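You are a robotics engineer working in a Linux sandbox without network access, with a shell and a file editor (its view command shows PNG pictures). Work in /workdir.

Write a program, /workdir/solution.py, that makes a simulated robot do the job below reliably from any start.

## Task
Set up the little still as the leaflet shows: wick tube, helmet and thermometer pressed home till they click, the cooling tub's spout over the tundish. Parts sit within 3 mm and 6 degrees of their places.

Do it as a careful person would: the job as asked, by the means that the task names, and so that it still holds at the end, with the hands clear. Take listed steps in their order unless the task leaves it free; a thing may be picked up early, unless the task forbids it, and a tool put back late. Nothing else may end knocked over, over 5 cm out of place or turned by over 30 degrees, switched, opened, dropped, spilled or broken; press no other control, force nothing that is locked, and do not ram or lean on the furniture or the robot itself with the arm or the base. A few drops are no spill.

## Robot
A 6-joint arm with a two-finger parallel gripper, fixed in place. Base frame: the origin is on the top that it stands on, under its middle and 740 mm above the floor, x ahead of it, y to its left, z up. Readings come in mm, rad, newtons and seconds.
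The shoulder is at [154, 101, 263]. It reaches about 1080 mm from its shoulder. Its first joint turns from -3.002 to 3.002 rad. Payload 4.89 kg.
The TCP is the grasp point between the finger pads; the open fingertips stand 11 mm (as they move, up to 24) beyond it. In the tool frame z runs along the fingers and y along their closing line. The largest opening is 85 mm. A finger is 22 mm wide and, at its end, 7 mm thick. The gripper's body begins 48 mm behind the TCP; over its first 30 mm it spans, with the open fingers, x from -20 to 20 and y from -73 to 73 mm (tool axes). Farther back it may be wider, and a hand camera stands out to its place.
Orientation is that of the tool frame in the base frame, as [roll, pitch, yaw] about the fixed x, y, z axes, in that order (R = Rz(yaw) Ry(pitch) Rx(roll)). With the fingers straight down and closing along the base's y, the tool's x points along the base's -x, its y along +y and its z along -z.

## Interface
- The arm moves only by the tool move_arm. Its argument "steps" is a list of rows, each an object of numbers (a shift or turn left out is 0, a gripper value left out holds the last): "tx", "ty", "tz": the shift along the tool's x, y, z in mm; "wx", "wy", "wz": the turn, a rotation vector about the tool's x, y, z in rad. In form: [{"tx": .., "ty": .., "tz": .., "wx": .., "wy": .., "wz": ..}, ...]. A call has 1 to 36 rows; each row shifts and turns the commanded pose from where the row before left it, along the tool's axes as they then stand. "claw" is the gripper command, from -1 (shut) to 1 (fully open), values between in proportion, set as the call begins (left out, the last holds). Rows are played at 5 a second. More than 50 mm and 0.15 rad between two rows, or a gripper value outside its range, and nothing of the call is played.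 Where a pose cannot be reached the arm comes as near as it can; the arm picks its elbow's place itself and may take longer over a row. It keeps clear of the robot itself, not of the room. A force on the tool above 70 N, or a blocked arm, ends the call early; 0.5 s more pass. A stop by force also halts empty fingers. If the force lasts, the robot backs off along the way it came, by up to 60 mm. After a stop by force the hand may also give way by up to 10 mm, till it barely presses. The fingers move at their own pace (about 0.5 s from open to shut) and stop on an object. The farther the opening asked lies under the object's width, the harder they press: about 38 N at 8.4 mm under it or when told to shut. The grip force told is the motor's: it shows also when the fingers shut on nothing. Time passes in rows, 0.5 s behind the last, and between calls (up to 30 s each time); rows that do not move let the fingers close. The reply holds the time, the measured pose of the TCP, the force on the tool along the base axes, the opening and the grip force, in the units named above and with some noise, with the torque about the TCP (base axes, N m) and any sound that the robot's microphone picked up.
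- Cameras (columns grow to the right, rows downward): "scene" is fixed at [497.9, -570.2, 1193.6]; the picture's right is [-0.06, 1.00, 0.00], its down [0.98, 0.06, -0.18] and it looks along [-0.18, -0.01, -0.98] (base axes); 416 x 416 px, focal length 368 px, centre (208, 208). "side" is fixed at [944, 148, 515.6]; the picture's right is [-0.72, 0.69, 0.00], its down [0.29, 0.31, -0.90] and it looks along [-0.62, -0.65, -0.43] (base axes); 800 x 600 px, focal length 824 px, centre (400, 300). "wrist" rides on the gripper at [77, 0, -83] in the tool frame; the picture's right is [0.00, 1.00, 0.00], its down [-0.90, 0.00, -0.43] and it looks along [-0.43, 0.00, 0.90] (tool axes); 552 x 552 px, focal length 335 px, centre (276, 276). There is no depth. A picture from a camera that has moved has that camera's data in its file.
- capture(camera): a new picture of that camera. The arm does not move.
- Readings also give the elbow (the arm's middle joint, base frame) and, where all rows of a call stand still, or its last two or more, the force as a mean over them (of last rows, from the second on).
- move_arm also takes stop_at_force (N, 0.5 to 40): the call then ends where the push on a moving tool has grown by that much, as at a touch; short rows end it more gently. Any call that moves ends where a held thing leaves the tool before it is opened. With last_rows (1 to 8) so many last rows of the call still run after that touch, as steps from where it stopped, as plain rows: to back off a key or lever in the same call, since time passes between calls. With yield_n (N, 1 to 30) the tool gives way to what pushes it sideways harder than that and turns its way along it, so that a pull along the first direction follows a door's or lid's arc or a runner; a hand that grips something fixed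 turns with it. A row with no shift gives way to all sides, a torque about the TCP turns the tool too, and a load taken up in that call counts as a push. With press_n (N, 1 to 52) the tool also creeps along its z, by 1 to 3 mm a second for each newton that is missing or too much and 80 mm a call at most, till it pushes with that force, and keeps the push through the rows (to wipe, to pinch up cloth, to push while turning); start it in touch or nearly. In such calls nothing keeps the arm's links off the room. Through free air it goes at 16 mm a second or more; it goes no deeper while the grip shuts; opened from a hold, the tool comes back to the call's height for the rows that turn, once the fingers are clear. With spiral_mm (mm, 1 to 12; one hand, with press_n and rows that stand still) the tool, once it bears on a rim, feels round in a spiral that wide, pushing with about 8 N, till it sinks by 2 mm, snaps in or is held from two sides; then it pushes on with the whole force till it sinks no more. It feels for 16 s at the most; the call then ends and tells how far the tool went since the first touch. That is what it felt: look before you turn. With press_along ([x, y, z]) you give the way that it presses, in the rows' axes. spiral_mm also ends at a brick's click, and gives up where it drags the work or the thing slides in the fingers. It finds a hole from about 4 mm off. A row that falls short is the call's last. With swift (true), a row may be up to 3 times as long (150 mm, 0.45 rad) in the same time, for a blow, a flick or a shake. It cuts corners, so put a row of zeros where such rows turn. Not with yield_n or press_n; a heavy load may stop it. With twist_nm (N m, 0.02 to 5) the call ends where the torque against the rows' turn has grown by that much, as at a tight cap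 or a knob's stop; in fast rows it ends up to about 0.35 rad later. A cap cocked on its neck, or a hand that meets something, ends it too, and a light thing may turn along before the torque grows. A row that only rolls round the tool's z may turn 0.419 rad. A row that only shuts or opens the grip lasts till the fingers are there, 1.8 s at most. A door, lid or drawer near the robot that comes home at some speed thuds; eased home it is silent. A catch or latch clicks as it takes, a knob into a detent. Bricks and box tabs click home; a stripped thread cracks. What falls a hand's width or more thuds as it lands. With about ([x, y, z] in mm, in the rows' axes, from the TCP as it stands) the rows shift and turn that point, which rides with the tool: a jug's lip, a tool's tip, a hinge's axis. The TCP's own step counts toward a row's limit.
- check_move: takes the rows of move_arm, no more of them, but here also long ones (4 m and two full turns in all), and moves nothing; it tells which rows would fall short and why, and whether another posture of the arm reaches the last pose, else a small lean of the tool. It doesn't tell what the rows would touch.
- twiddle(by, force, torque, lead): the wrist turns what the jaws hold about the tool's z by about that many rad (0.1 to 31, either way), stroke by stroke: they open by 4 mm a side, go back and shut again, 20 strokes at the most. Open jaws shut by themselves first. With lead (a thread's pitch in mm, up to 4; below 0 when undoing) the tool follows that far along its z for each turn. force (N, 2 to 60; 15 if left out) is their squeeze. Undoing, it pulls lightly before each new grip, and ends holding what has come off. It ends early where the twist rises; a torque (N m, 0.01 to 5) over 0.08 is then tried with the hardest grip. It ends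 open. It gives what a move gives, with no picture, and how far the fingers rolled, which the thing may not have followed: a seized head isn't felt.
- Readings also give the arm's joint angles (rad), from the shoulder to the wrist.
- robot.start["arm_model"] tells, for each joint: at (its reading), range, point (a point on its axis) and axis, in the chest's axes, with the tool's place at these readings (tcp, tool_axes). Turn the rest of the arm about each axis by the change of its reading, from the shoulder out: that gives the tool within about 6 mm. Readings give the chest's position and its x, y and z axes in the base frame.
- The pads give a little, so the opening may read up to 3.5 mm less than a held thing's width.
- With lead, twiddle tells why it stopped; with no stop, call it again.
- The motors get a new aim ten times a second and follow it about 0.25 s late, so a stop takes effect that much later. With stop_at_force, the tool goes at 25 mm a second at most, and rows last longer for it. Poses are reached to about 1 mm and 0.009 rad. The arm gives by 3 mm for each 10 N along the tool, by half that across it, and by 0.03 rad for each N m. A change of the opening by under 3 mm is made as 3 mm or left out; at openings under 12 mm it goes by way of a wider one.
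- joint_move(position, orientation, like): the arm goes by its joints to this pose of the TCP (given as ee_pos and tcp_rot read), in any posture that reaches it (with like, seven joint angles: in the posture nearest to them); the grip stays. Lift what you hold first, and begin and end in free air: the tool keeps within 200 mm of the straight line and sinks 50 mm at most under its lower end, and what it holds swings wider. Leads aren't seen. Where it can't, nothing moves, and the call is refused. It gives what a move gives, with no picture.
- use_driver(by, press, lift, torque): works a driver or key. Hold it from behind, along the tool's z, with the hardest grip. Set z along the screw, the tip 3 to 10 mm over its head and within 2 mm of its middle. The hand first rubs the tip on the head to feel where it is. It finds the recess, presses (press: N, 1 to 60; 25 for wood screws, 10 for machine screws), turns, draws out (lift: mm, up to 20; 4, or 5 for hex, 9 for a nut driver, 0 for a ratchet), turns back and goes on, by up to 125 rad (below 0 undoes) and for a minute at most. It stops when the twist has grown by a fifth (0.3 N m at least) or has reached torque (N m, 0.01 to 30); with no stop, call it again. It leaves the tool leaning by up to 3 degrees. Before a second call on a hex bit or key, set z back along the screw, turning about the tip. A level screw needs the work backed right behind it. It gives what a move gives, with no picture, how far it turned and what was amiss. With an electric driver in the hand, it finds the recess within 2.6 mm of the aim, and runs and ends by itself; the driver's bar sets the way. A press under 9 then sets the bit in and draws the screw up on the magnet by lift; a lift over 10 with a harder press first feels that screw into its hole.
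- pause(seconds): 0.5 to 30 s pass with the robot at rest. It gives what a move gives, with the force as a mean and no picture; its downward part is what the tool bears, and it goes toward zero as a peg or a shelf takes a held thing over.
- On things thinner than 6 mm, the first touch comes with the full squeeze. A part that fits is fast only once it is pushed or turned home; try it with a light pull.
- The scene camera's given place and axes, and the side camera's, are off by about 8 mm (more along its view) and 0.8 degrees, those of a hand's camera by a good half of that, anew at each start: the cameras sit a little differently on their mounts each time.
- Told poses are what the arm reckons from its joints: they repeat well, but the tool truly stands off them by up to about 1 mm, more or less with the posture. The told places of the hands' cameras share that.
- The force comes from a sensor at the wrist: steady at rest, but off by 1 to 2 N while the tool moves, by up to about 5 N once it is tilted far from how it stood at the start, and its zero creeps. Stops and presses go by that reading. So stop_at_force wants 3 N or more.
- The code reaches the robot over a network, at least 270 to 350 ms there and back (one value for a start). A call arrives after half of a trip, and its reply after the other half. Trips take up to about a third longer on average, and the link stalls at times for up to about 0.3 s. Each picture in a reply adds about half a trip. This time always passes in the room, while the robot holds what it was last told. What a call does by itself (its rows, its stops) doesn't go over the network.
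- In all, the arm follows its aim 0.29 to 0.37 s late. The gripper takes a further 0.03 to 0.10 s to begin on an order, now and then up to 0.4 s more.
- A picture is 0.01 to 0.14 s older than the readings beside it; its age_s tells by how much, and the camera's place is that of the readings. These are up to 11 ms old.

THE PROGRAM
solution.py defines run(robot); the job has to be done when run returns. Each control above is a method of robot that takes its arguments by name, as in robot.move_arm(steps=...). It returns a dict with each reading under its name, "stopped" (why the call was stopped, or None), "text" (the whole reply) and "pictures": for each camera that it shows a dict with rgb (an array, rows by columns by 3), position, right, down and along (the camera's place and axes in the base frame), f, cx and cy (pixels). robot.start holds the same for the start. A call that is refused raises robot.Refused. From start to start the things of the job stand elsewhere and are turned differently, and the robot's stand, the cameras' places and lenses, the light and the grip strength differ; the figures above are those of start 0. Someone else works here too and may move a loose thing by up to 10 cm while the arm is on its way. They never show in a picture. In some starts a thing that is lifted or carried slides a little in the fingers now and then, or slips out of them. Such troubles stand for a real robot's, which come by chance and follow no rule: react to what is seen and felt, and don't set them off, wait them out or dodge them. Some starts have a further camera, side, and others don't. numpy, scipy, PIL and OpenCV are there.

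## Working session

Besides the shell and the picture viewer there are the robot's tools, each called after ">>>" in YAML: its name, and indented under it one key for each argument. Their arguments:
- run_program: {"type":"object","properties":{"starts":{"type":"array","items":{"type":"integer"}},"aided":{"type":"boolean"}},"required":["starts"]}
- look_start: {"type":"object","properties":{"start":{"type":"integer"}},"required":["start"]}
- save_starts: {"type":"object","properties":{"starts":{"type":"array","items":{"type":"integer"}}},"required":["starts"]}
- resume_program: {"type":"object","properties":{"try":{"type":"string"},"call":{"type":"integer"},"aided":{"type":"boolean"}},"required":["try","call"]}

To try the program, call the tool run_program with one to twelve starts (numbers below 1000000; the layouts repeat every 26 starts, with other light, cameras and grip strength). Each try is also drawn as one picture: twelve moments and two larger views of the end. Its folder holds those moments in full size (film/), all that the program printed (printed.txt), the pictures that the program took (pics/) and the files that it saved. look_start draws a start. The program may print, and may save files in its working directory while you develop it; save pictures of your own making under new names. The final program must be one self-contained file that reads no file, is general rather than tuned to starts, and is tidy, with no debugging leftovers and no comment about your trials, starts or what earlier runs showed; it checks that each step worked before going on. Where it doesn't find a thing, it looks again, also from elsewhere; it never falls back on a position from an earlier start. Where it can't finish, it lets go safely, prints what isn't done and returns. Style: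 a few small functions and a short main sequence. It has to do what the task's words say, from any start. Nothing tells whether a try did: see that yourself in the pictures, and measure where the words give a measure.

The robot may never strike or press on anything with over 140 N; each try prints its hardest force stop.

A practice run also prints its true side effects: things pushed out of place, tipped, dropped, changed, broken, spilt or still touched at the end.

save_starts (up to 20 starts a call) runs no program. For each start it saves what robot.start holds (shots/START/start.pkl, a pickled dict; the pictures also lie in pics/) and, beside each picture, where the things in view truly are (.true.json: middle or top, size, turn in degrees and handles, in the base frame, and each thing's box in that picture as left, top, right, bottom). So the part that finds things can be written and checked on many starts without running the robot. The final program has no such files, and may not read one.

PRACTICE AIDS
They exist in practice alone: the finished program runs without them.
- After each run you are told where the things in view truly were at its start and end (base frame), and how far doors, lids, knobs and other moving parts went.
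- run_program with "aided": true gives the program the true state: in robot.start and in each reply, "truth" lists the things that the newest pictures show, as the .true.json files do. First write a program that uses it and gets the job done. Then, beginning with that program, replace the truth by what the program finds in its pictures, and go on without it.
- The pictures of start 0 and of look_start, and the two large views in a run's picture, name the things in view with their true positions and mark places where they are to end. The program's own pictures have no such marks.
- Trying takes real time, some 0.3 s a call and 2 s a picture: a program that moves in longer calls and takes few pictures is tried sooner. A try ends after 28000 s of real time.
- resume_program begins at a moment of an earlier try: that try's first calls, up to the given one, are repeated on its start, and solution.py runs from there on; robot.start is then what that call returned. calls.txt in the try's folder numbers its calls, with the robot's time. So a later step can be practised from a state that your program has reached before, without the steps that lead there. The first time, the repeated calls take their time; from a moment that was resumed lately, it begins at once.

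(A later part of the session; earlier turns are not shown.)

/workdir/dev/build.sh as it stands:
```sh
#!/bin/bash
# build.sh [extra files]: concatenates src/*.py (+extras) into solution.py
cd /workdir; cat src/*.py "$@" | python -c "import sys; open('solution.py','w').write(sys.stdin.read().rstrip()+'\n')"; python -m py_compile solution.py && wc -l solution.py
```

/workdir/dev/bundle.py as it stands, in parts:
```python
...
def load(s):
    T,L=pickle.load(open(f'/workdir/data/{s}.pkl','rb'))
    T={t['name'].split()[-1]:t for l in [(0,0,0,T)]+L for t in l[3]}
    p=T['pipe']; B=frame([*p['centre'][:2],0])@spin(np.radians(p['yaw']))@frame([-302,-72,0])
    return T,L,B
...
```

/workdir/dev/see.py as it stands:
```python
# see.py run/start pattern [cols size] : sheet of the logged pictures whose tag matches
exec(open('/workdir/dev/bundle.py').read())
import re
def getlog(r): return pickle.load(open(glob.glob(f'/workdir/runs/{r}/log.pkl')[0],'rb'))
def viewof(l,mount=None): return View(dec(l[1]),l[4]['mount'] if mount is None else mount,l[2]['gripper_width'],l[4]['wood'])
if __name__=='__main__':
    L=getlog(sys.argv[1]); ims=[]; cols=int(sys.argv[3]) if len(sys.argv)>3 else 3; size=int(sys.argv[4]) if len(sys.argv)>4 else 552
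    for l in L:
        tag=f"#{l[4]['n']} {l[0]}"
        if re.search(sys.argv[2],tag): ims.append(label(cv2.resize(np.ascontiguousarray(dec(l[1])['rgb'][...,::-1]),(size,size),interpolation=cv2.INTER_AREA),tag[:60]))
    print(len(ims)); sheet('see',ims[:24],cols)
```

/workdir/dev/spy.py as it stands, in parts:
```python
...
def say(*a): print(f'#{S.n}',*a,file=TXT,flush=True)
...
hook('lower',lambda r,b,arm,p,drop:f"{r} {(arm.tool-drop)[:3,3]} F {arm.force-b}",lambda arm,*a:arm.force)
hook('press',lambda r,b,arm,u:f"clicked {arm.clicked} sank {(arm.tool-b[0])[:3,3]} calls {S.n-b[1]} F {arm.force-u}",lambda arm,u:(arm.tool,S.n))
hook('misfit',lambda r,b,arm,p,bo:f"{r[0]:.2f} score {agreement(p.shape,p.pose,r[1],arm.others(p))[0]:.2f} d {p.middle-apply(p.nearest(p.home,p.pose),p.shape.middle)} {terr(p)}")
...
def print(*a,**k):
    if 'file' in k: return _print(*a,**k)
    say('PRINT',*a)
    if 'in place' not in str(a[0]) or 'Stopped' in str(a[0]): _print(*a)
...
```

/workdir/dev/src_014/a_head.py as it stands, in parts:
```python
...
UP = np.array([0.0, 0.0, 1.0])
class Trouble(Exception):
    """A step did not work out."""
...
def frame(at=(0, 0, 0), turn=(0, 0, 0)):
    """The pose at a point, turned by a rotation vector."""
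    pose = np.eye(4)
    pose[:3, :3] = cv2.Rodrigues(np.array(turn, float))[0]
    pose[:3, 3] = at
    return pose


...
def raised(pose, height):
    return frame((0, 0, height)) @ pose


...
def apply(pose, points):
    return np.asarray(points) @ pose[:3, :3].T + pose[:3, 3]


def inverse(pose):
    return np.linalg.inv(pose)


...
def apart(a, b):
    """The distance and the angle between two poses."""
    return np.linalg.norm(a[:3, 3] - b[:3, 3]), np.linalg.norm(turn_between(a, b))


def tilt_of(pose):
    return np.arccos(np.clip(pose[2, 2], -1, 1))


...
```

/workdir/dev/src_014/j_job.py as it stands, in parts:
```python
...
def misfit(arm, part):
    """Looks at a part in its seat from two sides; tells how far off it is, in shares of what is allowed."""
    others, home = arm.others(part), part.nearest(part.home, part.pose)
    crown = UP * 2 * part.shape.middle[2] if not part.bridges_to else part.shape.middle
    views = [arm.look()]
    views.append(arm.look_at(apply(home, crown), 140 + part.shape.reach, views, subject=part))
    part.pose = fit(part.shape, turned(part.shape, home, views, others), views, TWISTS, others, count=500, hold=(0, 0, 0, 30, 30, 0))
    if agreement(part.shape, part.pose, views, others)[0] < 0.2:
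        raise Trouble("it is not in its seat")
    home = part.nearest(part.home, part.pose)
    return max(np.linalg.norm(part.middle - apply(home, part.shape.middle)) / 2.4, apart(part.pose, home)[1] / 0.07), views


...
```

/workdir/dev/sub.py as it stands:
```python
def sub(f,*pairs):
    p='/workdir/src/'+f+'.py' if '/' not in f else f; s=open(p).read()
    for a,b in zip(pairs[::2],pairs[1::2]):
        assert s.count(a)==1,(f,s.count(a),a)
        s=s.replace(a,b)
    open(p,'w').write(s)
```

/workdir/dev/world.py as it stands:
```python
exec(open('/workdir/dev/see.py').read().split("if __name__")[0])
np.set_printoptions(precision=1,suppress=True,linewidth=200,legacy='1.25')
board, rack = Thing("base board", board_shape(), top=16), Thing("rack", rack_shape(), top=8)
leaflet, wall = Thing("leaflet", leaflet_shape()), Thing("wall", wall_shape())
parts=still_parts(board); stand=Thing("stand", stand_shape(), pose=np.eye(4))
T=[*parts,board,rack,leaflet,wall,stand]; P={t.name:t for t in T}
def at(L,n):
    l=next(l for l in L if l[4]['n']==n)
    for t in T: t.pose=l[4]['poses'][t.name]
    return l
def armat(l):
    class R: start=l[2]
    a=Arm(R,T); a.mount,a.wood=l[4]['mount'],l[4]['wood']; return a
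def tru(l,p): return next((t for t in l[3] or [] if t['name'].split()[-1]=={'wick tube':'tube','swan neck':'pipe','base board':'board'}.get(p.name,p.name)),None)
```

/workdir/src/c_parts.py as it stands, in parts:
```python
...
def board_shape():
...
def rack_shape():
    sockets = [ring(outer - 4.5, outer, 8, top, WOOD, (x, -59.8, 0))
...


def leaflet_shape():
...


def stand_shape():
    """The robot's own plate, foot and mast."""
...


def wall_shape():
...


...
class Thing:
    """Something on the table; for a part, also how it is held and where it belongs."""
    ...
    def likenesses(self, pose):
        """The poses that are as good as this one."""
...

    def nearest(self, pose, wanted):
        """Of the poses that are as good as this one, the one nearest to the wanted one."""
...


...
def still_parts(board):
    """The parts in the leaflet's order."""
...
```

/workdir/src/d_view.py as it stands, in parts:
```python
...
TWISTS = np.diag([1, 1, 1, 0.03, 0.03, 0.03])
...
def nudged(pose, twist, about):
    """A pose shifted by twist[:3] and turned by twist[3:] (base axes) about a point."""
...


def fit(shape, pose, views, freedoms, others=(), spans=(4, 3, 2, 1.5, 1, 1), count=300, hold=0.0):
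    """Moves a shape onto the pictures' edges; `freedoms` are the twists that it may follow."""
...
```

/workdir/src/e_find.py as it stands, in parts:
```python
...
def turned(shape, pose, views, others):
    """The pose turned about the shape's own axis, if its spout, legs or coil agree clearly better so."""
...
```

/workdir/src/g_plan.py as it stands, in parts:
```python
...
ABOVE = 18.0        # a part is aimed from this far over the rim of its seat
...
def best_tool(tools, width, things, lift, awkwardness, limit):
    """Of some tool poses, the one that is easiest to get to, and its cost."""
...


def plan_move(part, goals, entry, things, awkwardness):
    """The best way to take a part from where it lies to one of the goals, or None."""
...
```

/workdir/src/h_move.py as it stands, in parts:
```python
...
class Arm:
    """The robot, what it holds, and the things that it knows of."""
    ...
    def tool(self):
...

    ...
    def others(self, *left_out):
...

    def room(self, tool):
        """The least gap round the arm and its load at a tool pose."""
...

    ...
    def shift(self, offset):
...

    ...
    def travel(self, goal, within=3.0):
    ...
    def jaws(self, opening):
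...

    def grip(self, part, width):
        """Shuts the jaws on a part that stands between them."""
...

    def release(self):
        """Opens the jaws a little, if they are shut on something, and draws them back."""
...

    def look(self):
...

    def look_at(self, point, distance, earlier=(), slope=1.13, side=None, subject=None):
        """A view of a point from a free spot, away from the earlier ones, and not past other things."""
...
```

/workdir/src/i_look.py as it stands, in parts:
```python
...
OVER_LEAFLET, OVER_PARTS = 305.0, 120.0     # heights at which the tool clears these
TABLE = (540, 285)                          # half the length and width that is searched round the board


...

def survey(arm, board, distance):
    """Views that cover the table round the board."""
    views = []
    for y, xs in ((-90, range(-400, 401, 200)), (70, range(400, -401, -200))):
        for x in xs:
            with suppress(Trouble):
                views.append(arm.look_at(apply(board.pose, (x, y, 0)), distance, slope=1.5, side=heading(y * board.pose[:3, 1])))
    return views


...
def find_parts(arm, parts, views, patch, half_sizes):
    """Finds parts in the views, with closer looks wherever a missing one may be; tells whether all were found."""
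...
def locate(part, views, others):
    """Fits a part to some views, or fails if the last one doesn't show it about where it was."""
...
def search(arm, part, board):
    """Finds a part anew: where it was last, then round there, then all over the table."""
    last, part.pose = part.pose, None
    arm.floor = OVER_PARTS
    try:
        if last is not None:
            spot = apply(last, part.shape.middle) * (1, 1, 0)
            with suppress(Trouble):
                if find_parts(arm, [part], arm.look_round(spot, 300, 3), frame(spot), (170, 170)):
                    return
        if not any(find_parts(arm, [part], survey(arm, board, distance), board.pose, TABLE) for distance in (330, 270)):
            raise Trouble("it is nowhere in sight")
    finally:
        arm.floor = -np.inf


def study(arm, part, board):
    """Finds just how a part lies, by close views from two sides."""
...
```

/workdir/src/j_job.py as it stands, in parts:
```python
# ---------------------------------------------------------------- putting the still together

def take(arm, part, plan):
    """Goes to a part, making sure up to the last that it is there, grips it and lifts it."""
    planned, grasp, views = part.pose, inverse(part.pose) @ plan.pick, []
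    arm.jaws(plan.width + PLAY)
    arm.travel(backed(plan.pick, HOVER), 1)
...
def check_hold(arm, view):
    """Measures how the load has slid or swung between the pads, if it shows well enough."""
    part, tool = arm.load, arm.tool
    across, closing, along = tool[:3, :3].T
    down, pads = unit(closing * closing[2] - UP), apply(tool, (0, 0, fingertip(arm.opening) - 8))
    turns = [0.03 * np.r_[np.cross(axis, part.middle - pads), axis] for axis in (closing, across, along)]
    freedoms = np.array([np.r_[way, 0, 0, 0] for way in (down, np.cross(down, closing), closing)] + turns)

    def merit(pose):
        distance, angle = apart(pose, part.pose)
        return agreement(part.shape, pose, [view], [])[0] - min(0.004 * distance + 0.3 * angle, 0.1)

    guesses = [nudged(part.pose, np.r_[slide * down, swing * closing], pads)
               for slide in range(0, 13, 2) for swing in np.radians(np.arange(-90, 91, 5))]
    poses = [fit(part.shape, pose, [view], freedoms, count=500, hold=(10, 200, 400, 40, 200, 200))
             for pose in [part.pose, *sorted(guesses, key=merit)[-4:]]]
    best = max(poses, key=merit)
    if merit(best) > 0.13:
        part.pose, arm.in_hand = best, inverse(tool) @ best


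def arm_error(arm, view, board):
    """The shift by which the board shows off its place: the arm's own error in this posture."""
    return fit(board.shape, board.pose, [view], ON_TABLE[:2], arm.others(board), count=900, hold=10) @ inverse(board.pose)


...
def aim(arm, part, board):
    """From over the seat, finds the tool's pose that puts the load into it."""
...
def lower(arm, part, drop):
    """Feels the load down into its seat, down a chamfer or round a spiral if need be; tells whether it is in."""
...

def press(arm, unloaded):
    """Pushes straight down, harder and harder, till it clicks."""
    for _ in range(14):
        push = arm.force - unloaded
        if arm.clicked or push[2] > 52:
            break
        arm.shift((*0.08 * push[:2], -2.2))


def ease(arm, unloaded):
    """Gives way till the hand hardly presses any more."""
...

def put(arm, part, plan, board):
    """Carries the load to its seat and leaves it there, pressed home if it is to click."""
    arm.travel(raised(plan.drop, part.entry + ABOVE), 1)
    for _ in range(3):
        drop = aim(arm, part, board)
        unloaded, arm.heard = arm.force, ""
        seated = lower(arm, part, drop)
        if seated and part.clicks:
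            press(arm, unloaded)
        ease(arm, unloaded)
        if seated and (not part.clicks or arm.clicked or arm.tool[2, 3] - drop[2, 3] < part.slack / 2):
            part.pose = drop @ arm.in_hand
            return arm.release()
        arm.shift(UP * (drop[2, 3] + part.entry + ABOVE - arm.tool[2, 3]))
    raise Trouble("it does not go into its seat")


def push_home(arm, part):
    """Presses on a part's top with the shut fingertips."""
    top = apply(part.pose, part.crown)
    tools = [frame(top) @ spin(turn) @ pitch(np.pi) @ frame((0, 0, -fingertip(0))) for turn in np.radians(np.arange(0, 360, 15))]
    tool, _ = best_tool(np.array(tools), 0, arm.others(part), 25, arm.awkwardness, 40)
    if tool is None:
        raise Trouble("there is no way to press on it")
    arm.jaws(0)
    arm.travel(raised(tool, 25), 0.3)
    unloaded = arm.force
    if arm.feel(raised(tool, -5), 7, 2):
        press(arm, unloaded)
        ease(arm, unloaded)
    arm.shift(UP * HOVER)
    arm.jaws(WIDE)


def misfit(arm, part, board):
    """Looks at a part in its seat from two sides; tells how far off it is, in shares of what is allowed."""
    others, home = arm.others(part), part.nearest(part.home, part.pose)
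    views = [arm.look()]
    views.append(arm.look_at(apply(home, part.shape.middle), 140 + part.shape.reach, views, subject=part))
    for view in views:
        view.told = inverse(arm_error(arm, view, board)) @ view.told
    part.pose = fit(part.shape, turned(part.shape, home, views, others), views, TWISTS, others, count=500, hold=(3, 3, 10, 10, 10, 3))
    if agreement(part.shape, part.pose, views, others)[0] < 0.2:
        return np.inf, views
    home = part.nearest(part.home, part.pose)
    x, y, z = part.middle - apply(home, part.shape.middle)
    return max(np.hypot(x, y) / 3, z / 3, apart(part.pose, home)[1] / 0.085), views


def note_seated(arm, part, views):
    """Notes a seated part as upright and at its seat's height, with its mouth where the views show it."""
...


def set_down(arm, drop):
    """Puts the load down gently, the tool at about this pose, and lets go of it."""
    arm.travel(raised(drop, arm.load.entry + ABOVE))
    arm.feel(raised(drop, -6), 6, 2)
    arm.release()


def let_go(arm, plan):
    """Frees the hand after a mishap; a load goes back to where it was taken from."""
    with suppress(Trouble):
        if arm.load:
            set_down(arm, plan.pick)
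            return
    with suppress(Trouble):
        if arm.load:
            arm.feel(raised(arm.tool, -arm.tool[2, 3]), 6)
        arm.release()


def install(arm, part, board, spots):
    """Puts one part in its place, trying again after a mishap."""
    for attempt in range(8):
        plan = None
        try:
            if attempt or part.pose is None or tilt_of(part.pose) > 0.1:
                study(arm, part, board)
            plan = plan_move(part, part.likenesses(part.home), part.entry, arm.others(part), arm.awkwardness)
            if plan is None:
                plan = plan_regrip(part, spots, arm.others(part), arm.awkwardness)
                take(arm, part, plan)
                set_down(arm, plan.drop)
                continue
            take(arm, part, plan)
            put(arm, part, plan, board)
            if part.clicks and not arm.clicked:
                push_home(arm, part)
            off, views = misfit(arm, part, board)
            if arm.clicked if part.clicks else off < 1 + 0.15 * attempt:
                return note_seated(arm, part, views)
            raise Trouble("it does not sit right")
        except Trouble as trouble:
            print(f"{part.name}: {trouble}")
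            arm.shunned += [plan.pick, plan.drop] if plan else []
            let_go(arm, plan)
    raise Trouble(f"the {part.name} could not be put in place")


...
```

View /workdir/view/see.png

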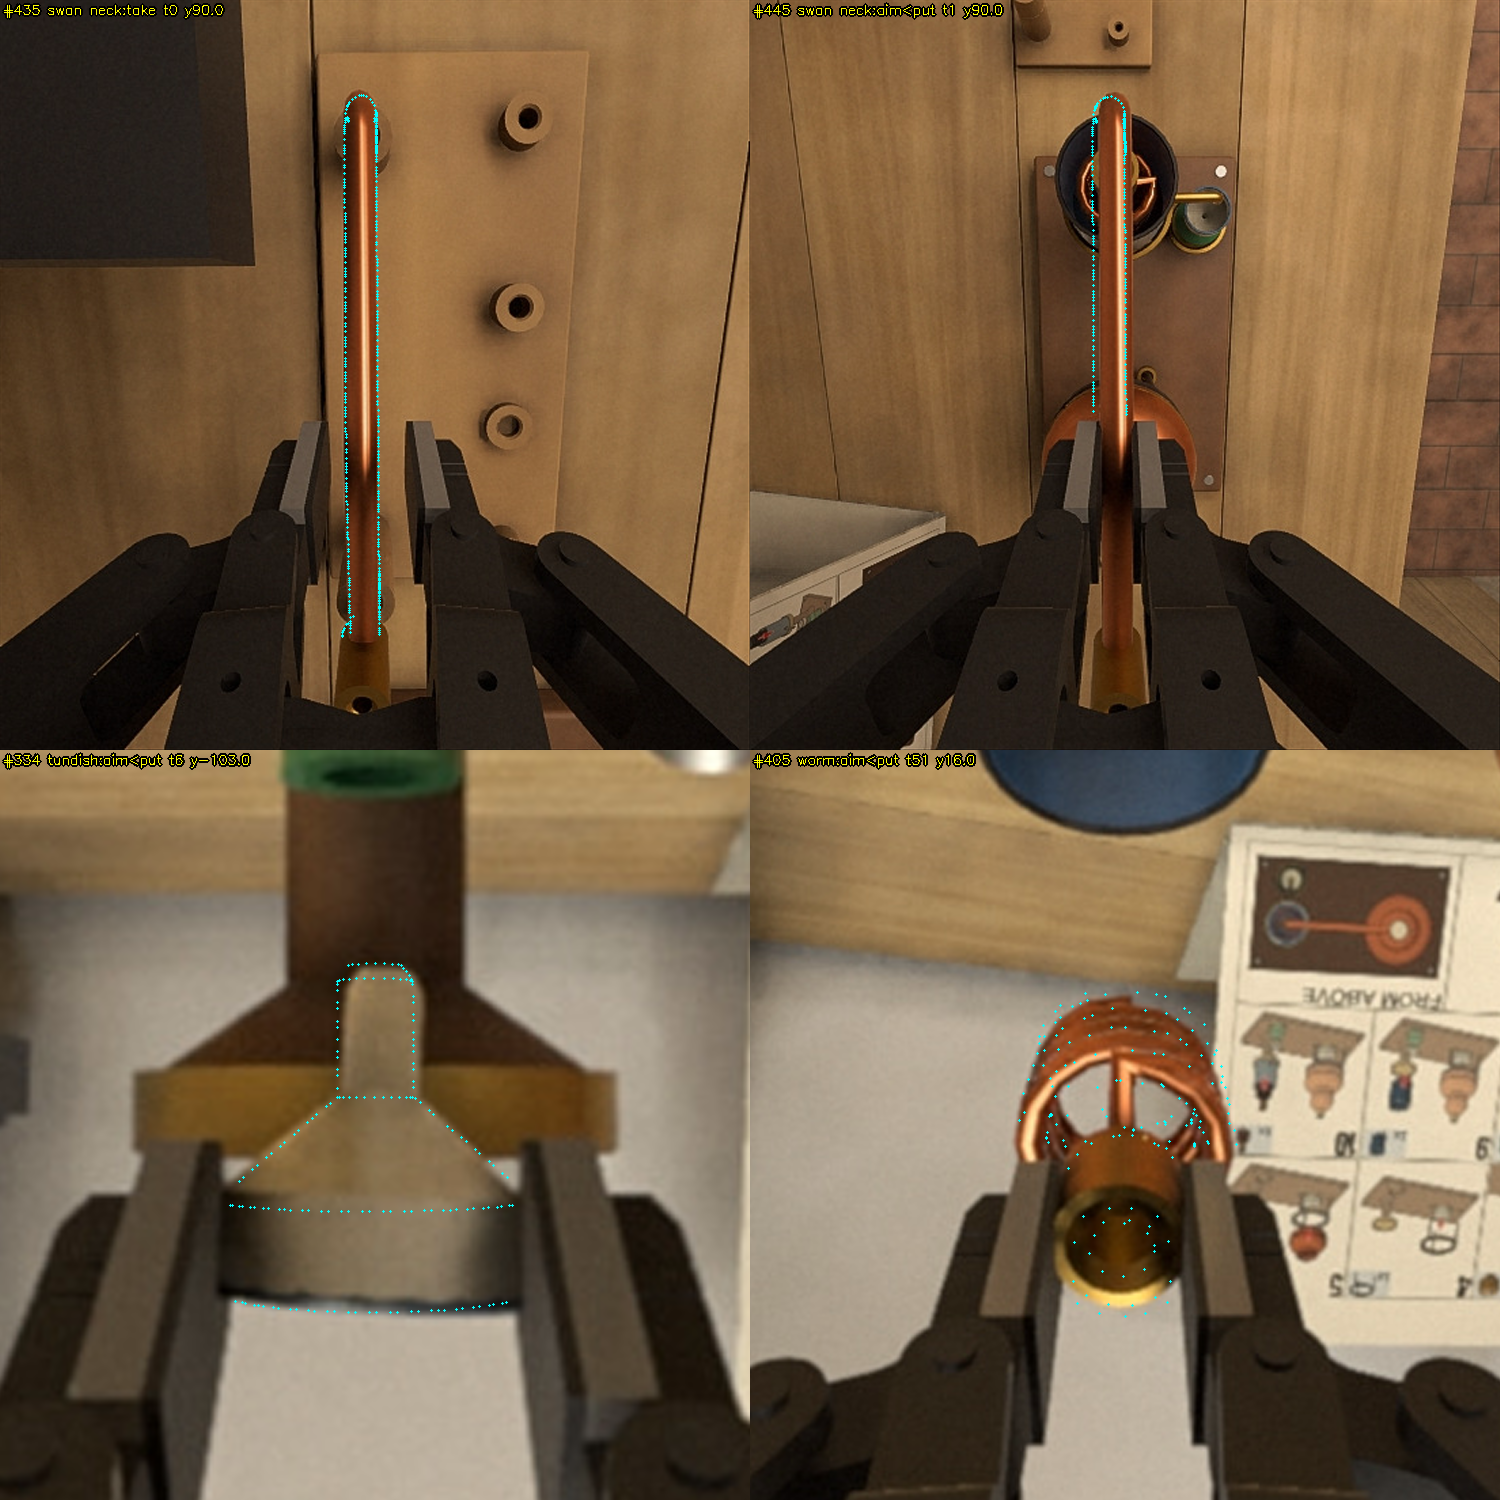

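```bash
cd /workdir; export OMP_NUM_THREADS=1 OPENBLAS_NUM_THREADS=1; cat > /tmp/e.py <<'E'
exec(open('/workdir/dev/sub.py').read())
s=open('src/j_job.py').read()
a=s.index("    guesses = [nudged("); b=s.index("def arm_error")
s=s[:a]+'''    for widest in (15, 90):
        guesses = [nudged(part.pose, np.r_[slide * down, swing * closing], pads)
                   for slide in range(0, 13, 2) for swing in np.radians(np.arange(-widest, widest + 1, 5))]
        best = max((fit(part.shape, pose, [view], freedoms, count=500, hold=(10, 400, 200, 30, 100, 100))
                    for pose in [part.pose, *sorted(guesses, key=merit)[-4:]]), key=merit)
        if merit(best) > 0.15:
            part.pose, arm.in_hand = best, inverse(tool) @ best
            return


'''+s[b:]
a=s.index("def put("); b=s.index("def push_home")
s=s[:a]+'''def put(arm, part, drop, board):
    """Carries the load to its seat and leaves it there, pressed home if it is to click."""
    height = part.entry + ABOVE
    for _ in range(4):
        arm.travel(raised(drop, height), 1)
        planned, drop = drop, aim(arm, part, board)
        if max(np.divide(apart(drop, planned), (12, 0.15))) > 1:
            tools = part.likenesses(part.home) @ inverse(arm.in_hand)
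            drop, _ = best_tool(tools, arm.opening, arm.others(part), height, arm.awkwardness, 40)
            if drop is None:
                raise Trouble("it has swung too far in the fingers")
        elif seat(arm, part, drop):
            part.pose = drop @ arm.in_hand
            return arm.release()
        else:
            arm.shift(UP * (drop[2, 3] + height - arm.tool[2, 3]))
    raise Trouble("it does not go into its seat")


'''+s[b:]
s=s.replace('''def put(arm''','''def seat(arm, part, drop):
    """Lowers the load and presses it home; tells whether it is in."""
    unloaded, arm.heard = arm.force, ""
    entered = lower(arm, part, drop)
    if entered and part.clicks:
        press(arm, unloaded)
    ease(arm, unloaded)
    return arm.clicked or (entered and (not part.clicks or arm.tool[2, 3] - drop[2, 3] < part.slack / 2))


def put(arm''')
open('src/j_job.py','w').write(s)
sub('j_job','put(arm, part, plan, board)','put(arm, part, plan.drop, board)',
'''    arm.travel(raised(drop, arm.load.entry + ABOVE))
''','''    arm.travel(raised(drop, next((height for height in (10, 20, 35) if arm.room(raised(drop, height)) > 3), 60)))
''')
E
python /tmp/e.py
cat > dev/resume.py <<'E'

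def restore(robot,run_,n):
    L=pickle.load(open(f'/workdir/runs/{run_}/log.pkl','rb')); st=next(l for l in L if l[4]['n']>n)[4]; del L
    board, rack = Thing("base board", board_shape(), top=16), Thing("rack", rack_shape(), top=8)
    leaflet, wall = Thing("leaflet", leaflet_shape()), Thing("wall", wall_shape())
    parts = still_parts(board)
    arm = Arm(robot, [*parts, board, rack, leaflet, wall, Thing("stand", stand_shape(), pose=np.eye(4))])
    for t in arm.things: t.pose=st['poses'][t.name]
    arm.mount,arm.wood,arm.opening=st['mount'],st['wood'],robot.start['gripper_width']; S.n=n
    if st['load']: arm.load=next(p for p in parts if p.name==st['load']); arm.in_hand=inverse(arm.tool)@arm.load.pose
    return arm,board,parts
def carry_on(run_,n,first,last):
    def go(robot):
        arm,board,parts=restore(robot,run_,n); names=[p.name for p in parts]
        spots=sorted([p.middle*(1,1,0) for p in parts[names.index(first):]],key=lambda s:np.linalg.norm(s-board.middle))
        for p in parts[names.index(first):names.index(last)+1]: install(arm,p,board,spots); print(p.name,': in place')
    return go
E
cat > /tmp/x.py <<'E'

def _run(robot):
    arm,board,parts=restore(robot,'015_start32',293); p=parts[7]; S.cur=p
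    plan=plan_move(p, p.likenesses(p.home), p.entry, arm.others(p), arm.awkwardness); take(arm,p,plan)
    arm.travel(raised(plan.drop,p.entry+ABOVE),1); drop=aim(arm,p,board); d0=drop
    for k,(off,firm) in enumerate([((0,0),0),((1,0),0),((1,0),1),((-1,0),0),((-1,0),1),((0,1),0),((0,1),1),((0,0),1)]):
        drop=frame((*off,0))@drop; un=arm.force; lower(arm,p,drop)
        if firm:
            for _ in range(6):
                push=arm.force-un
                if push[2]>12: break
                arm.shift((*0.1*push[:2],-1.5))
            say('firm',arm.force-un,(arm.tool-drop)[:3,3])
        ease(arm,un); arm.look(); t0=S.truth['tundish']['tilt']; at=(arm.tool-drop)[:3,3]; here=arm.tool; arm.load=None; arm.jaws(43); robot.r.pause(seconds=1.0); arm.look(); t=S.truth['tundish']
        _print(off,firm,'at',at,'F',arm.force-un,'held tilt',t0,'free tilt',t['tilt'],t['centre'],S.truth['flask']['centre'])
        p.pose=p.nearest(p.home,p.pose); arm.grip(p,30); arm.look(); _print('   regripped tilt',S.truth['tundish']['tilt'])
        with suppress(Trouble): locate(p,[arm.look()],arm.others(p))
        arm.in_hand=inverse(arm.tool)@p.pose; arm.shift(UP*32); drop=aim(arm,p,board)
    lower(arm,p,drop); arm.release()
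E
dev/build.sh dev/spy.py dev/resume.py /tmp/x.py; sed -n 290,296p runs/015_start32/calls.txt | cut -c1-120
```

```text
1792 solution.py
290 653.6 s move_arm
291 654.0 s capture
292 656.6 s move_arm
293 661.1 s move_arm
294 661.5 s capture
295 663.2 s move_arm
296 664.5 s move_arm
```

>>> resume_program:
  try: "015_start32"
  call: 293
  aided: true

```text
start 32: the program ran to its end; ended at 898 s after 166 calls; force stops 0; side effects: none; picture: runs/016_start32/film.png
truly, at the start (base frame, mm): spirit burner middle [294.0, -829.0, 16.0], turned -149.0 degrees; iron trivet middle [431.0, -629.0, 35.0], turned -39.0 degrees; copper boiler middle [254.0, -728.0, 36.0], turned -82.0 degrees; mash sieve middle [425.0, -894.0, 16.0], turned -15.0 degrees; sample flask middle [407.0, -320.0, 22.0], turned -123.0 degrees; enamel tundish middle [465.0, -211.0, 16.0], turned -88.0 degrees; cooling tub middle [420.0, -111.0, 34.0], turned -125.0 degrees; copper worm middle [375.0, -251.0, 42.0], turned -68.0 degrees; swan neck pipe middle [230.0, -201.0, 53.0], turned 90.0 degrees; brass wick tube middle [123.0, -293.0, 10.0], turned 33.0 degrees; copper helmet middle [409.0, -780.0, 35.0], turned 137.0 degrees; still thermometer middle [484.0, -382.0, 12.0], turned 131.0 degrees; leaflet middle [-12.0, -823.0, 133.0], turned 93.0 degrees
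truly, at the end (base frame, mm): spirit burner middle [291.0, -581.0, 32.0], turned -149.0 degrees; iron trivet middle [290.0, -580.0, 51.0], turned -30.0 degrees; copper boiler middle [291.0, -581.0, 116.0], turned -86.0 degrees; mash sieve middle [290.0, -581.0, 149.0], turned 14.0 degrees; sample flask middle [350.0, -421.0, 38.0], turned -90.0 degrees; enamel tundish middle [349.0, -421.0, 62.0], turned -169.0 degrees; cooling tub middle [420.0, -111.0, 34.0], turned -125.0 degrees; copper worm middle [375.0, -251.0, 42.0], turned -68.0 degrees; swan neck pipe middle [230.0, -201.0, 53.0], turned 90.0 degrees; brass wick tube middle [291.0, -581.0, 52.0], turned 64.0 degrees; copper helmet middle [291.0, -581.0, 177.0], turned 98.0 degrees; still thermometer middle [484.0, -382.0, 12.0], turned 131.0 degrees
(0, 0) 0 at [-0.3 -0.1  1.1] F [0.3 0.  0.6] held tilt 1 free tilt 1 [350.0, -420.0, 62.0] [350.0, -420.0, 38.0]
   regripped tilt 1
(1, 0) 0 at [-0.7 -0.1  0.1] F [-0.1  0.5  0.3] held tilt 0 free tilt 0 [350.0, -420.0, 62.0] [350.0, -420.0, 38.0]
   regripped tilt 0
(1, 0) 1 at [-0.2 -0.2 -0.4] F [0.7 0.4 0.6] held tilt 0 free tilt 0 [350.0, -421.0, 62.0] [350.0, -421.0, 38.0]
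   regripped tilt 0
(-1, 0) 0 at [ 0.7 -0.2  0.3] F [-0.2 -0.1  1.2] held tilt 1 free tilt 3 [349.0, -421.0, 62.0] [349.0, -421.0, 38.0]
   regripped tilt 2
(-1, 0) 1 at [ 0.3  0.3 -1.4] F [-0.1  0.1 -0.2] held tilt 1 free tilt 1 [349.0, -420.0, 62.0] [349.0, -420.0, 38.0]
   regripped tilt 0
(0, 1) 0 at [ 0.4 -0.7 -0.1] F [ 0.5 -0.2  0.4] held tilt 0 free tilt 0 [349.0, -420.0, 62.0] [349.0, -420.0, 38.0]
   regripped tilt 0
(0, 1) 1 at [ 0.3 -1.3 -1.1] F [ 0.2 -0.1  0.8] held tilt 0 free tilt 0 [349.0, -420.0, 62.0] [349.0, -420.0, 38.0]
   regripped tilt 1
(0, 0) 1 at [ 0.4 -0.3 -0.1] F [-0.3 -0.2  0.3] held tilt 0 free tilt 0 [349.0, -420.0, 62.0] [349.0, -420.0, 38.0]
   regripped tilt 1
```

```bash
cd /workdir; export OMP_NUM_THREADS=1 OPENBLAS_NUM_THREADS=1
cat > /tmp/p.py <<'E'
exec(open('/workdir/dev/world.py').read())
res={}
for run in ('014_start41','015_start8','015_start32','015_start10','015_start23'):
    L=getlog(run)
    for a,b in zip(L,L[1:]):
        if a[0].endswith(':misfit') and 'misfit' in b[0]:
            at(L,b[4]['n']); arm=armat(b); p=P[a[0].split(':')[0]]; V=[viewof(a),viewof(b)]; oth=arm.others(p); home=p.nearest(p.home,p.pose)
            if p.clicks: continue
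            for v in V: v.told=inverse(arm_error(arm,v,board))@v.told
            o=[]
            for h,spans in ((10,(4,3,2,1.5,1,1)),(1,(4,3,2,1.5,1,1)),(0.3,(4,3,3,2,2,1.5,1.5,1,1,1))):
                pose=fit(p.shape,turned(p.shape,home,V,oth),V,TWISTS,oth,spans,count=500,hold=(3,3,3,h,h,3)); o.append(f'{np.degrees(tilt_of(pose)):.1f}')
            res.setdefault(p.name,[]).append(f"{tru(b,p)['tilt']}:"+'/'.join(o))
for k,v in res.items(): print(k,*v,sep='   ')
E
python /tmp/p.py
```

```text
burner   0:0.2/0.3/0.3   0:0.1/0.1/0.1   0:0.4/0.5/0.5   0:0.1/0.2/0.1   0:0.3/0.4/0.4
trivet   0:0.5/0.6/0.6   0:0.3/0.3/0.4   0:0.4/0.5/0.5   0:0.3/0.4/0.4   0:0.6/0.7/0.7
boiler   0:0.3/0.4/0.4   0:0.2/0.3/0.2   0:0.1/0.1/0.1   0:0.3/0.3/0.3   0:0.2/0.2/0.2
sieve   0:0.3/0.4/0.4   0:0.3/0.4/0.5   0:0.2/0.2/0.2   0:0.3/0.4/0.4   0:0.5/0.6/0.6
flask   0:0.2/0.3/0.4   0:0.1/0.1/0.1   0:0.3/0.3/0.3   0:0.2/0.2/0.2   0:0.1/0.1/0.1
tundish   4:1.2/3.5/3.8   2:0.5/0.9/2.2   6:1.9/4.7/5.1   0:0.3/0.5/0.6   3:1.1/2.5/2.7
tub   0:0.5/0.6/0.8   0:0.1/0.1/0.1   0:0.2/0.2/0.2   0:0.1/0.1/0.1   0:0.4/0.5/0.5
worm   0:0.6/1.4/1.4
swan neck   0:0.3/0.4/0.4   0:0.4/0.5/0.5
```

```bash
cd /workdir; cat > /tmp/e.py <<'E'
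exec(open('/workdir/dev/sub.py').read())
sub('j_job',
'''def press(arm, unloaded):
    """Pushes straight down, harder and harder, till it clicks."""''','''def press(arm, unloaded, force):
    """Pushes straight down, harder and harder, up to a force or a click."""''',
'''push[2] > 52:''','''push[2] > force:''',
'''    unloaded, arm.heard = arm.force, ""
    entered = lower(arm, part, drop)
    if entered and part.clicks:
        press(arm, unloaded)
''','''    unloaded = arm.force
    entered = lower(arm, part, drop)
    if entered:
        press(arm, unloaded, HARD if part.clicks else FIRM)
''',
'''        press(arm, unloaded)
        ease''','''        press(arm, unloaded, HARD)
        ease''',
'''still together

''','''still together

FIRM, HARD = 9.0, 52.0      # pushes, in newtons, that bed a part down and that make any catch take


''',
'''    views.append(arm.look_at(apply(home, part.shape.middle), 140 + part.shape.reach, views, subject=part))
''','''    with suppress(Trouble):
        views.append(arm.look_at(apply(home, part.shape.middle), 140 + part.shape.reach, views, subject=part))
''',
'''    part.pose = fit(part.shape, turned(part.shape, home, views, others), views, TWISTS, others, count=500, hold=(3, 3, 10, 10, 10, 3))
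''','''    part.pose = fit(part.shape, turned(part.shape, home, views, others), views, TWISTS, others,
                    spans=(4, 3, 3, 2, 2, 1.5, 1.5, 1, 1, 1), count=500, hold=(3, 3, 3, 0.3, 0.3, 3))
''',
'''[1] / 0.085), views''','''[1] / 0.07), views''',
'''    """Frees the hand after a mishap; a load goes back to where it was taken from."""
    with suppress(Trouble):
        if arm.load:''','''    """Frees the hand after a mishap; a loose load goes back to where it was taken from."""
    with suppress(Trouble):
        if arm.load and not arm.clicked:''',
'''        plan = None
        try:
            if attempt or part.pose is None or tilt_of(part.pose) > 0.1:
                study(arm, part, board)
''','''        if attempt or part.pose is None or tilt_of(part.pose) > 0.1:
            study(arm, part, board)
        plan, arm.heard = None, ""
        try:
''',
'''off < 1 + 0.15 * attempt''','''off < 1 + 0.06 * attempt''',
'''            let_go(arm, plan)
''','''            let_go(arm, plan)
            if arm.clicked:
                return note_seated(arm, part, [])
''')
sub('i_look',
'''TABLE = (540, 285)                          # half the length and width that is searched round the board
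''','''TABLE = (540, 285)                          # half the length and width that parts lie in, round the board
''',
'''def survey(arm, board, distance):
    """Views that cover the table round the board."""
    views = []
    for y, xs in ((-90, range(-400, 401, 200)), (70, range(400, -401, -200))):
        for x in xs:
''','''def survey(arm, board, distance, rows=(-90, 70)):
    """Views that cover the table in rows along the board."""
    views = []
    for row, y in enumerate(rows):
        for x in np.arange(-400, 401, 200) * (-1) ** row:
''',
'''        if not any(find_parts(arm, [part], survey(arm, board, distance), board.pose, TABLE) for distance in (330, 270)):
            raise Trouble("it is nowhere in sight")
''','''        for distance, rows in ((330, (-90, 70)), (330, (200, 330)), (280, (-130, 20))):
            if find_parts(arm, [part], survey(arm, board, distance, rows), board.pose @ frame((0, np.mean(rows), 0)), TABLE):
                return
        raise Trouble(f"the {part.name} is nowhere in sight")
''')
sub('/workdir/dev/spy.py','lambda r,b,arm,u:f"clicked','lambda r,b,arm,u,f:f"clicked','lambda arm,u:(arm.tool,S.n)','lambda arm,u,f:(arm.tool,S.n)')
E
python /tmp/e.py; dev/build.sh dev/spy.py; (nohup sh -c 'while true; do echo $(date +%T) $(free -m | awk "/Mem/{print \$3}") $(pgrep -fc python); sleep 20; done' > /tmp/mem.log 2>&1 &)
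```

```text
1765 solution.py
```

>>> run_program:
  starts: [8,23,4,29,40,45,48]
  aided: true

```text
start 8: the program ran to its end; ended at 1568 s after 627 calls; force stops 0; side effects: none; picture: runs/017_start8/film.png
truly, at the start (base frame, mm): spirit burner middle [186.0, -636.0, 16.0], turned -70.0 degrees; iron trivet middle [240.0, -846.0, 35.0], turned -59.0 degrees; copper boiler middle [283.0, -696.0, 36.0], turned 93.0 degrees; mash sieve middle [447.0, -438.0, 16.0], turned -158.0 degrees; sample flask middle [377.0, -204.0, 22.0], turned -124.0 degrees; enamel tundish middle [224.0, -306.0, 10.0], turned -178.0 degrees; cooling tub middle [478.0, -282.0, 34.0], turned -21.0 degrees; copper worm middle [257.0, -191.0, 28.0], turned -80.0 degrees; swan neck pipe middle [229.0, -151.0, 53.0], turned 90.0 degrees; brass wick tube middle [505.0, -46.0, 10.0], turned -85.0 degrees; copper helmet middle [455.0, -622.0, 35.0], turned 178.0 degrees; still thermometer middle [215.0, -437.0, 9.0], turned -137.0 degrees
truly, at the end (base frame, mm): spirit burner middle [289.0, -529.0, 32.0], turned -56.0 degrees; iron trivet middle [290.0, -530.0, 51.0], turned -150.0 degrees; copper boiler middle [290.0, -529.0, 116.0], turned 106.0 degrees; mash sieve middle [290.0, -529.0, 149.0], turned -174.0 degrees; sample flask middle [349.0, -370.0, 38.0], turned -139.0 degrees; enamel tundish middle [349.0, -370.0, 62.0], turned -110.0 degrees; cooling tub middle [307.0, -371.0, 126.0], turned 90.0 degrees; copper worm middle [290.0, -371.0, 138.0], turned 16.0 degrees; swan neck pipe middle [145.0, -223.0, 6.0], turned 92.0 degrees; brass wick tube middle [289.0, -529.0, 52.0], turned -147.0 degrees; copper helmet middle [290.0, -529.0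, 177.0], turned 165.0 degrees; still thermometer middle [215.0, -437.0, 9.0], turned -137.0 degrees
worm: there is no free way
swan neck: it slipped out of the fingers
swan neck: there is no free way
swan neck: there is no free way
swan neck: it has moved
swan neck: there is no way to take hold of it
swan neck: there is no way to take hold of it
swan neck: there is no way to take hold of it
swan neck: there is no way to take hold of it
Stopped, as the swan neck could not be put in place. Not done: swan neck, thermometer.

start 23: the program ran to its end; ended at 1245 s after 558 calls; force stops 0; side effects: none; picture: runs/017_start23/film.png
truly, at the start (base frame, mm): spirit burner middle [441.0, -754.0, 16.0], turned 95.0 degrees; iron trivet middle [274.0, -919.0, 35.0], turned 42.0 degrees; copper boiler middle [229.0, -692.0, 36.0], turned 46.0 degrees; mash sieve middle [495.0, -450.0, 16.0], turned 126.0 degrees; sample flask middle [499.0, -351.0, 22.0], turned 63.0 degrees; enamel tundish middle [284.0, -96.0, 24.0], turned -123.0 degrees; cooling tub middle [430.0, -210.0, 34.0], turned -53.0 degrees; copper worm middle [136.0, -344.0, 42.0], turned 8.0 degrees; swan neck pipe middle [229.0, -151.0, 53.0], turned 90.0 degrees; brass wick tube middle [194.0, -317.0, 10.0], turned -110.0 degrees; copper helmet middle [514.0, -556.0, 35.0], turned -154.0 degrees; still thermometer middle [181.0, -397.0, 12.0], turned -98.0 degrees
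truly, at the end (base frame, mm): spirit burner middle [289.0, -529.0, 32.0], turned 79.0 degrees; iron trivet middle [290.0, -530.0, 51.0], turned 91.0 degrees; copper boiler middle [289.0, -530.0, 116.0], turned 62.0 degrees; mash sieve middle [289.0, -530.0, 149.0], turned 111.0 degrees; sample flask middle [349.0, -370.0, 38.0], turned 48.0 degrees; enamel tundish middle [349.0, -370.0, 62.0], turned -107.0 degrees; cooling tub middle [307.0, -371.0, 126.0], turned 90.0 degrees; copper worm middle [290.0, -371.0, 138.0], turned 38.0 degrees; swan neck pipe middle [289.0, -451.0, 206.0], turned 89.0 degrees; brass wick tube middle [289.0, -529.0, 52.0], turned 46.0 degrees; copper helmet middle [289.0, -530.0, 177.0], turned -162.0 degrees; still thermometer middle [288.0, -530.0, 252.0], turned -116.0 degrees; leaflet middle [16.0, -735.0, 133.0], turned 93.0 degrees

start 4: the program ran to its end; ended at 1184 s after 570 calls; force stops 0; side effects: none; picture: runs/017_start4/film.png
truly, at the start (base frame, mm): spirit burner middle [487.0, -757.0, 16.0], turned 10.0 degrees; iron trivet middle [375.0, -822.0, 35.0], turned -11.0 degrees; copper boiler middle [234.0, -859.0, 36.0], turned -73.0 degrees; mash sieve middle [407.0, -481.0, 16.0], turned 111.0 degrees; sample flask middle [457.0, -267.0, 22.0], turned -1.0 degrees; enamel tundish middle [433.0, -368.0, 16.0], turned -139.0 degrees; cooling tub middle [408.0, -40.0, 34.0], turned 154.0 degrees; copper worm middle [361.0, -303.0, 20.0], turned -172.0 degrees; swan neck pipe middle [230.0, -201.0, 53.0], turned 90.0 degrees; brass wick tube middle [481.0, -537.0, 10.0], turned 96.0 degrees; copper helmet middle [469.0, -609.0, 35.0], turned -14.0 degrees; still thermometer middle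 [383.0, -277.0, 9.0], turned -163.0 degrees; leaflet middle [46.0, -781.0, 133.0], turned 90.0 degrees
truly, at the end (base frame, mm): spirit burner middle [290.0, -580.0, 32.0], turned 10.0 degrees; iron trivet middle [290.0, -580.0, 51.0], turned -150.0 degrees; copper boiler middle [290.0, -579.0, 116.0], turned -74.0 degrees; mash sieve middle [291.0, -579.0, 149.0], turned 118.0 degrees; sample flask middle [351.0, -420.0, 38.0], turned 14.0 degrees; enamel tundish middle [351.0, -420.0, 62.0], turned -139.0 degrees; cooling tub middle [307.0, -420.0, 126.0], turned 90.0 degrees; copper worm middle [290.0, -419.0, 138.0], turned 162.0 degrees; swan neck pipe middle [290.0, -499.0, 207.0], turned 90.0 degrees; brass wick tube middle [290.0, -580.0, 52.0], turned 96.0 degrees; copper helmet middle [290.0, -579.0, 177.0], turned -29.0 degrees; still thermometer middle [290.0, -578.0, 252.0], turned -139.0 degrees; leaflet middle [46.0, -781.0, 133.0], turned 90.0 degrees
sieve: it is not where it was

start 29: the program ran to its end; ended at 1265 s after 568 calls; force stops 0; side effects: none; picture: runs/017_start29/film.png
truly, at the start (base frame, mm): spirit burner middle [497.0, -784.0, 16.0], turned -130.0 degrees; iron trivet middle [270.0, -975.0, 35.0], turned -58.0 degrees; copper boiler middle [304.0, -807.0, 36.0], turned -85.0 degrees; mash sieve middle [402.0, -661.0, 16.0], turned 1.0 degrees; sample flask middle [397.0, -90.0, 22.0], turned -21.0 degrees; enamel tundish middle [391.0, -373.0, 16.0], turned 35.0 degrees; cooling tub middle [478.0, -533.0, 34.0], turned 122.0 degrees; copper worm middle [227.0, -383.0, 37.0], turned -139.0 degrees; swan neck pipe middle [229.0, -251.0, 53.0], turned 90.0 degrees; brass wick tube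 middle [411.0, -153.0, 10.0], turned -14.0 degrees; copper helmet middle [457.0, -913.0, 35.0], turned 93.0 degrees; still thermometer middle [472.0, -342.0, 12.0], turned 17.0 degrees
truly, at the end (base frame, mm): spirit burner middle [290.0, -630.0, 32.0], turned -145.0 degrees; iron trivet middle [290.0, -630.0, 51.0], turned -30.0 degrees; copper boiler middle [290.0, -630.0, 116.0], turned -86.0 degrees; mash sieve middle [291.0, -630.0, 149.0], turned 0.0 degrees; sample flask middle [349.0, -470.0, 38.0], turned -23.0 degrees; enamel tundish middle [349.0, -470.0, 62.0], turned 34.0 degrees; cooling tub middle [308.0, -470.0, 126.0], turned 90.0 degrees; copper worm middle [292.0, -470.0, 138.0], turned -14.0 degrees; swan neck pipe middle [290.0, -551.0, 206.0], turned 90.0 degrees; brass wick tube middle [290.0, -630.0, 52.0], turned -30.0 degrees; copper helmet middle [290.0, -630.0, 177.0], turned 96.0 degrees; still thermometer middle [290.0, -630.0, 252.0], turned 1.0 degrees; leaflet middle [2.0, -801.0, 133.0], turned 85.0 degrees
worm: it is not where it was
worm: there is nothing where its seat should be

start 40: the program ran to its end; ended at 2052 s after 793 calls; force stops 0; side effects: none; picture: runs/017_start40/film.png
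truly, at the start (base frame, mm): spirit burner middle [387.0, -760.0, 16.0], turned 61.0 degrees; iron trivet middle [383.0, -885.0, 35.0], turned 31.0 degrees; copper boiler middle [393.0, -609.0, 36.0], turned -100.0 degrees; mash sieve middle [515.0, -753.0, 16.0], turned -175.0 degrees; sample flask middle [431.0, -280.0, 22.0], turned 83.0 degrees; enamel tundish middle [279.0, -245.0, 16.0], turned 118.0 degrees; cooling tub middle [404.0, -176.0, 34.0], turned -165.0 degrees; copper worm middle [383.0, 22.0, 20.0], turned -97.0 degrees; swan neck pipe middle [229.0, -101.0, 53.0], turned 90.0 degrees; brass wick tube middle [201.0, -371.0, 10.0], turned 0.0 degrees; copper helmet middle [261.0, -650.0, 35.0], turned -72.0 degrees; still thermometer middle [308.0, -68.0, 20.0], turned 64.0 degrees
truly, at the end (base frame, mm): spirit burner middle [289.0, -480.0, 32.0], turned -152.0 degrees; iron trivet middle [290.0, -480.0, 51.0], turned -150.0 degrees; copper boiler middle [291.0, -481.0, 116.0], turned -102.0 degrees; mash sieve middle [291.0, -481.0, 149.0], turned -174.0 degrees; sample flask middle [350.0, -320.0, 38.0], turned 82.0 degrees; enamel tundish middle [350.0, -321.0, 62.0], turned 43.0 degrees; cooling tub middle [307.0, -320.0, 126.0], turned 90.0 degrees; copper worm middle [290.0, -320.0, 138.0], turned 150.0 degrees; swan neck pipe middle [291.0, -402.0, 207.0], turned 91.0 degrees; brass wick tube middle [289.0, -480.0, 52.0], turned 45.0 degrees; copper helmet middle [291.0, -481.0, 177.0], turned -65.0 degrees; still thermometer middle [291.0, -481.0, 252.0], turned -26.0 degrees; leaflet middle [40.0, -727.0, 133.0], turned 105.0 degrees
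burner: it slipped out of the fingers
sieve: it slipped out of the fingers

start 45: the program ran to its end; ended at 1349 s after 616 calls; force stops 0; side effects: none; picture: runs/017_start45/film.png
truly, at the start (base frame, mm): spirit burner middle [12.0, 561.0, 16.0], turned 148.0 degrees; iron trivet middle [147.0, 940.0, 35.0], turned 174.0 degrees; copper boiler middle [196.0, 797.0, 36.0], turned 61.0 degrees; mash sieve middle [-6.0, 671.0, 16.0], turned 84.0 degrees; sample flask middle [69.0, 293.0, 22.0], turned 120.0 degrees; enamel tundish middle [259.0, 576.0, 16.0], turned 172.0 degrees; cooling tub middle [4.0, 394.0, 34.0], turned -142.0 degrees; copper worm middle [-35.0, 290.0, 42.0], turned -28.0 degrees; swan neck pipe middle [220.0, 251.0, 53.0], turned -90.0 degrees; brass wick tube middle [268.0, 473.0, 10.0], turned -170.0 degrees; copper helmet middle [70.0, 816.0, 35.0], turned 57.0 degrees; still thermometer middle [176.0, 231.0, 20.0], turned -76.0 degrees
truly, at the end (base frame, mm): spirit burner middle [160.0, 630.0, 32.0], turned 132.0 degrees; iron trivet middle [160.0, 631.0, 51.0], turned -90.0 degrees; copper boiler middle [160.0, 631.0, 116.0], turned 91.0 degrees; mash sieve middle [160.0, 631.0, 149.0], turned 71.0 degrees; sample flask middle [99.0, 471.0, 38.0], turned 166.0 degrees; enamel tundish middle [99.0, 471.0, 62.0], turned 37.0 degrees; cooling tub middle [144.0, 470.0, 126.0], turned -90.0 degrees; copper worm middle [160.0, 471.0, 138.0], turned -49.0 degrees; swan neck pipe middle [160.0, 552.0, 206.0], turned -90.0 degrees; brass wick tube middle [160.0, 630.0, 52.0], turned -167.0 degrees; copper helmet middle [160.0, 631.0, 177.0], turned 37.0 degrees; still thermometer middle [160.0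, 631.0, 252.0], turned -106.0 degrees; leaflet middle [404.0, 761.0, 133.0], turned -91.0 degrees
burner: it is not where it was
wick tube: it slipped out of the fingers
swan neck: there is nothing where its seat should be
swan neck: the jaws did not take it

start 48: the program ran to its end; ended at 1169 s after 523 calls; force stops 0; side effects: none; picture: runs/017_start48/film.png
truly, at the start (base frame, mm): spirit burner middle [442.0, -588.0, 16.0], turned -71.0 degrees; iron trivet middle [255.0, -909.0, 35.0], turned -1.0 degrees; copper boiler middle [240.0, -738.0, 36.0], turned 66.0 degrees; mash sieve middle [440.0, -421.0, 16.0], turned -23.0 degrees; sample flask middle [280.0, -3.0, 22.0], turned 62.0 degrees; enamel tundish middle [394.0, -290.0, 16.0], turned -178.0 degrees; cooling tub middle [460.0, -200.0, 34.0], turned 27.0 degrees; copper worm middle [175.0, -415.0, 20.0], turned -93.0 degrees; swan neck pipe middle [230.0, -201.0, 53.0], turned 90.0 degrees; copper helmet middle [372.0, -826.0, 35.0], turned -140.0 degrees; still thermometer middle [525.0, -514.0, 12.0], turned -157.0 degrees; leaflet middle [-6.0, -794.0, 133.0], turned 86.0 degrees
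truly, at the end (base frame, mm): spirit burner middle [291.0, -581.0, 32.0], turned -86.0 degrees; iron trivet middle [290.0, -580.0, 51.0], turned -150.0 degrees; copper boiler middle [291.0, -578.0, 116.0], turned 67.0 degrees; mash sieve middle [290.0, -579.0, 149.0], turned -21.0 degrees; sample flask middle [351.0, -420.0, 38.0], turned 93.0 degrees; enamel tundish middle [351.0, -420.0, 62.0], turned -156.0 degrees; cooling tub middle [307.0, -420.0, 126.0], turned 90.0 degrees; copper worm middle [290.0, -419.0, 138.0], turned -136.0 degrees; swan neck pipe middle [291.0, -499.0, 206.0], turned 90.0 degrees; copper helmet middle [291.0, -578.0, 177.0], turned -138.0 degrees; still thermometer middle [291.0, -579.0, 252.0], turned -173.0 degrees; leaflet middle [-6.0, -794.0, 133.0], turned 86.0 degrees
tundish: it is not where it was
```

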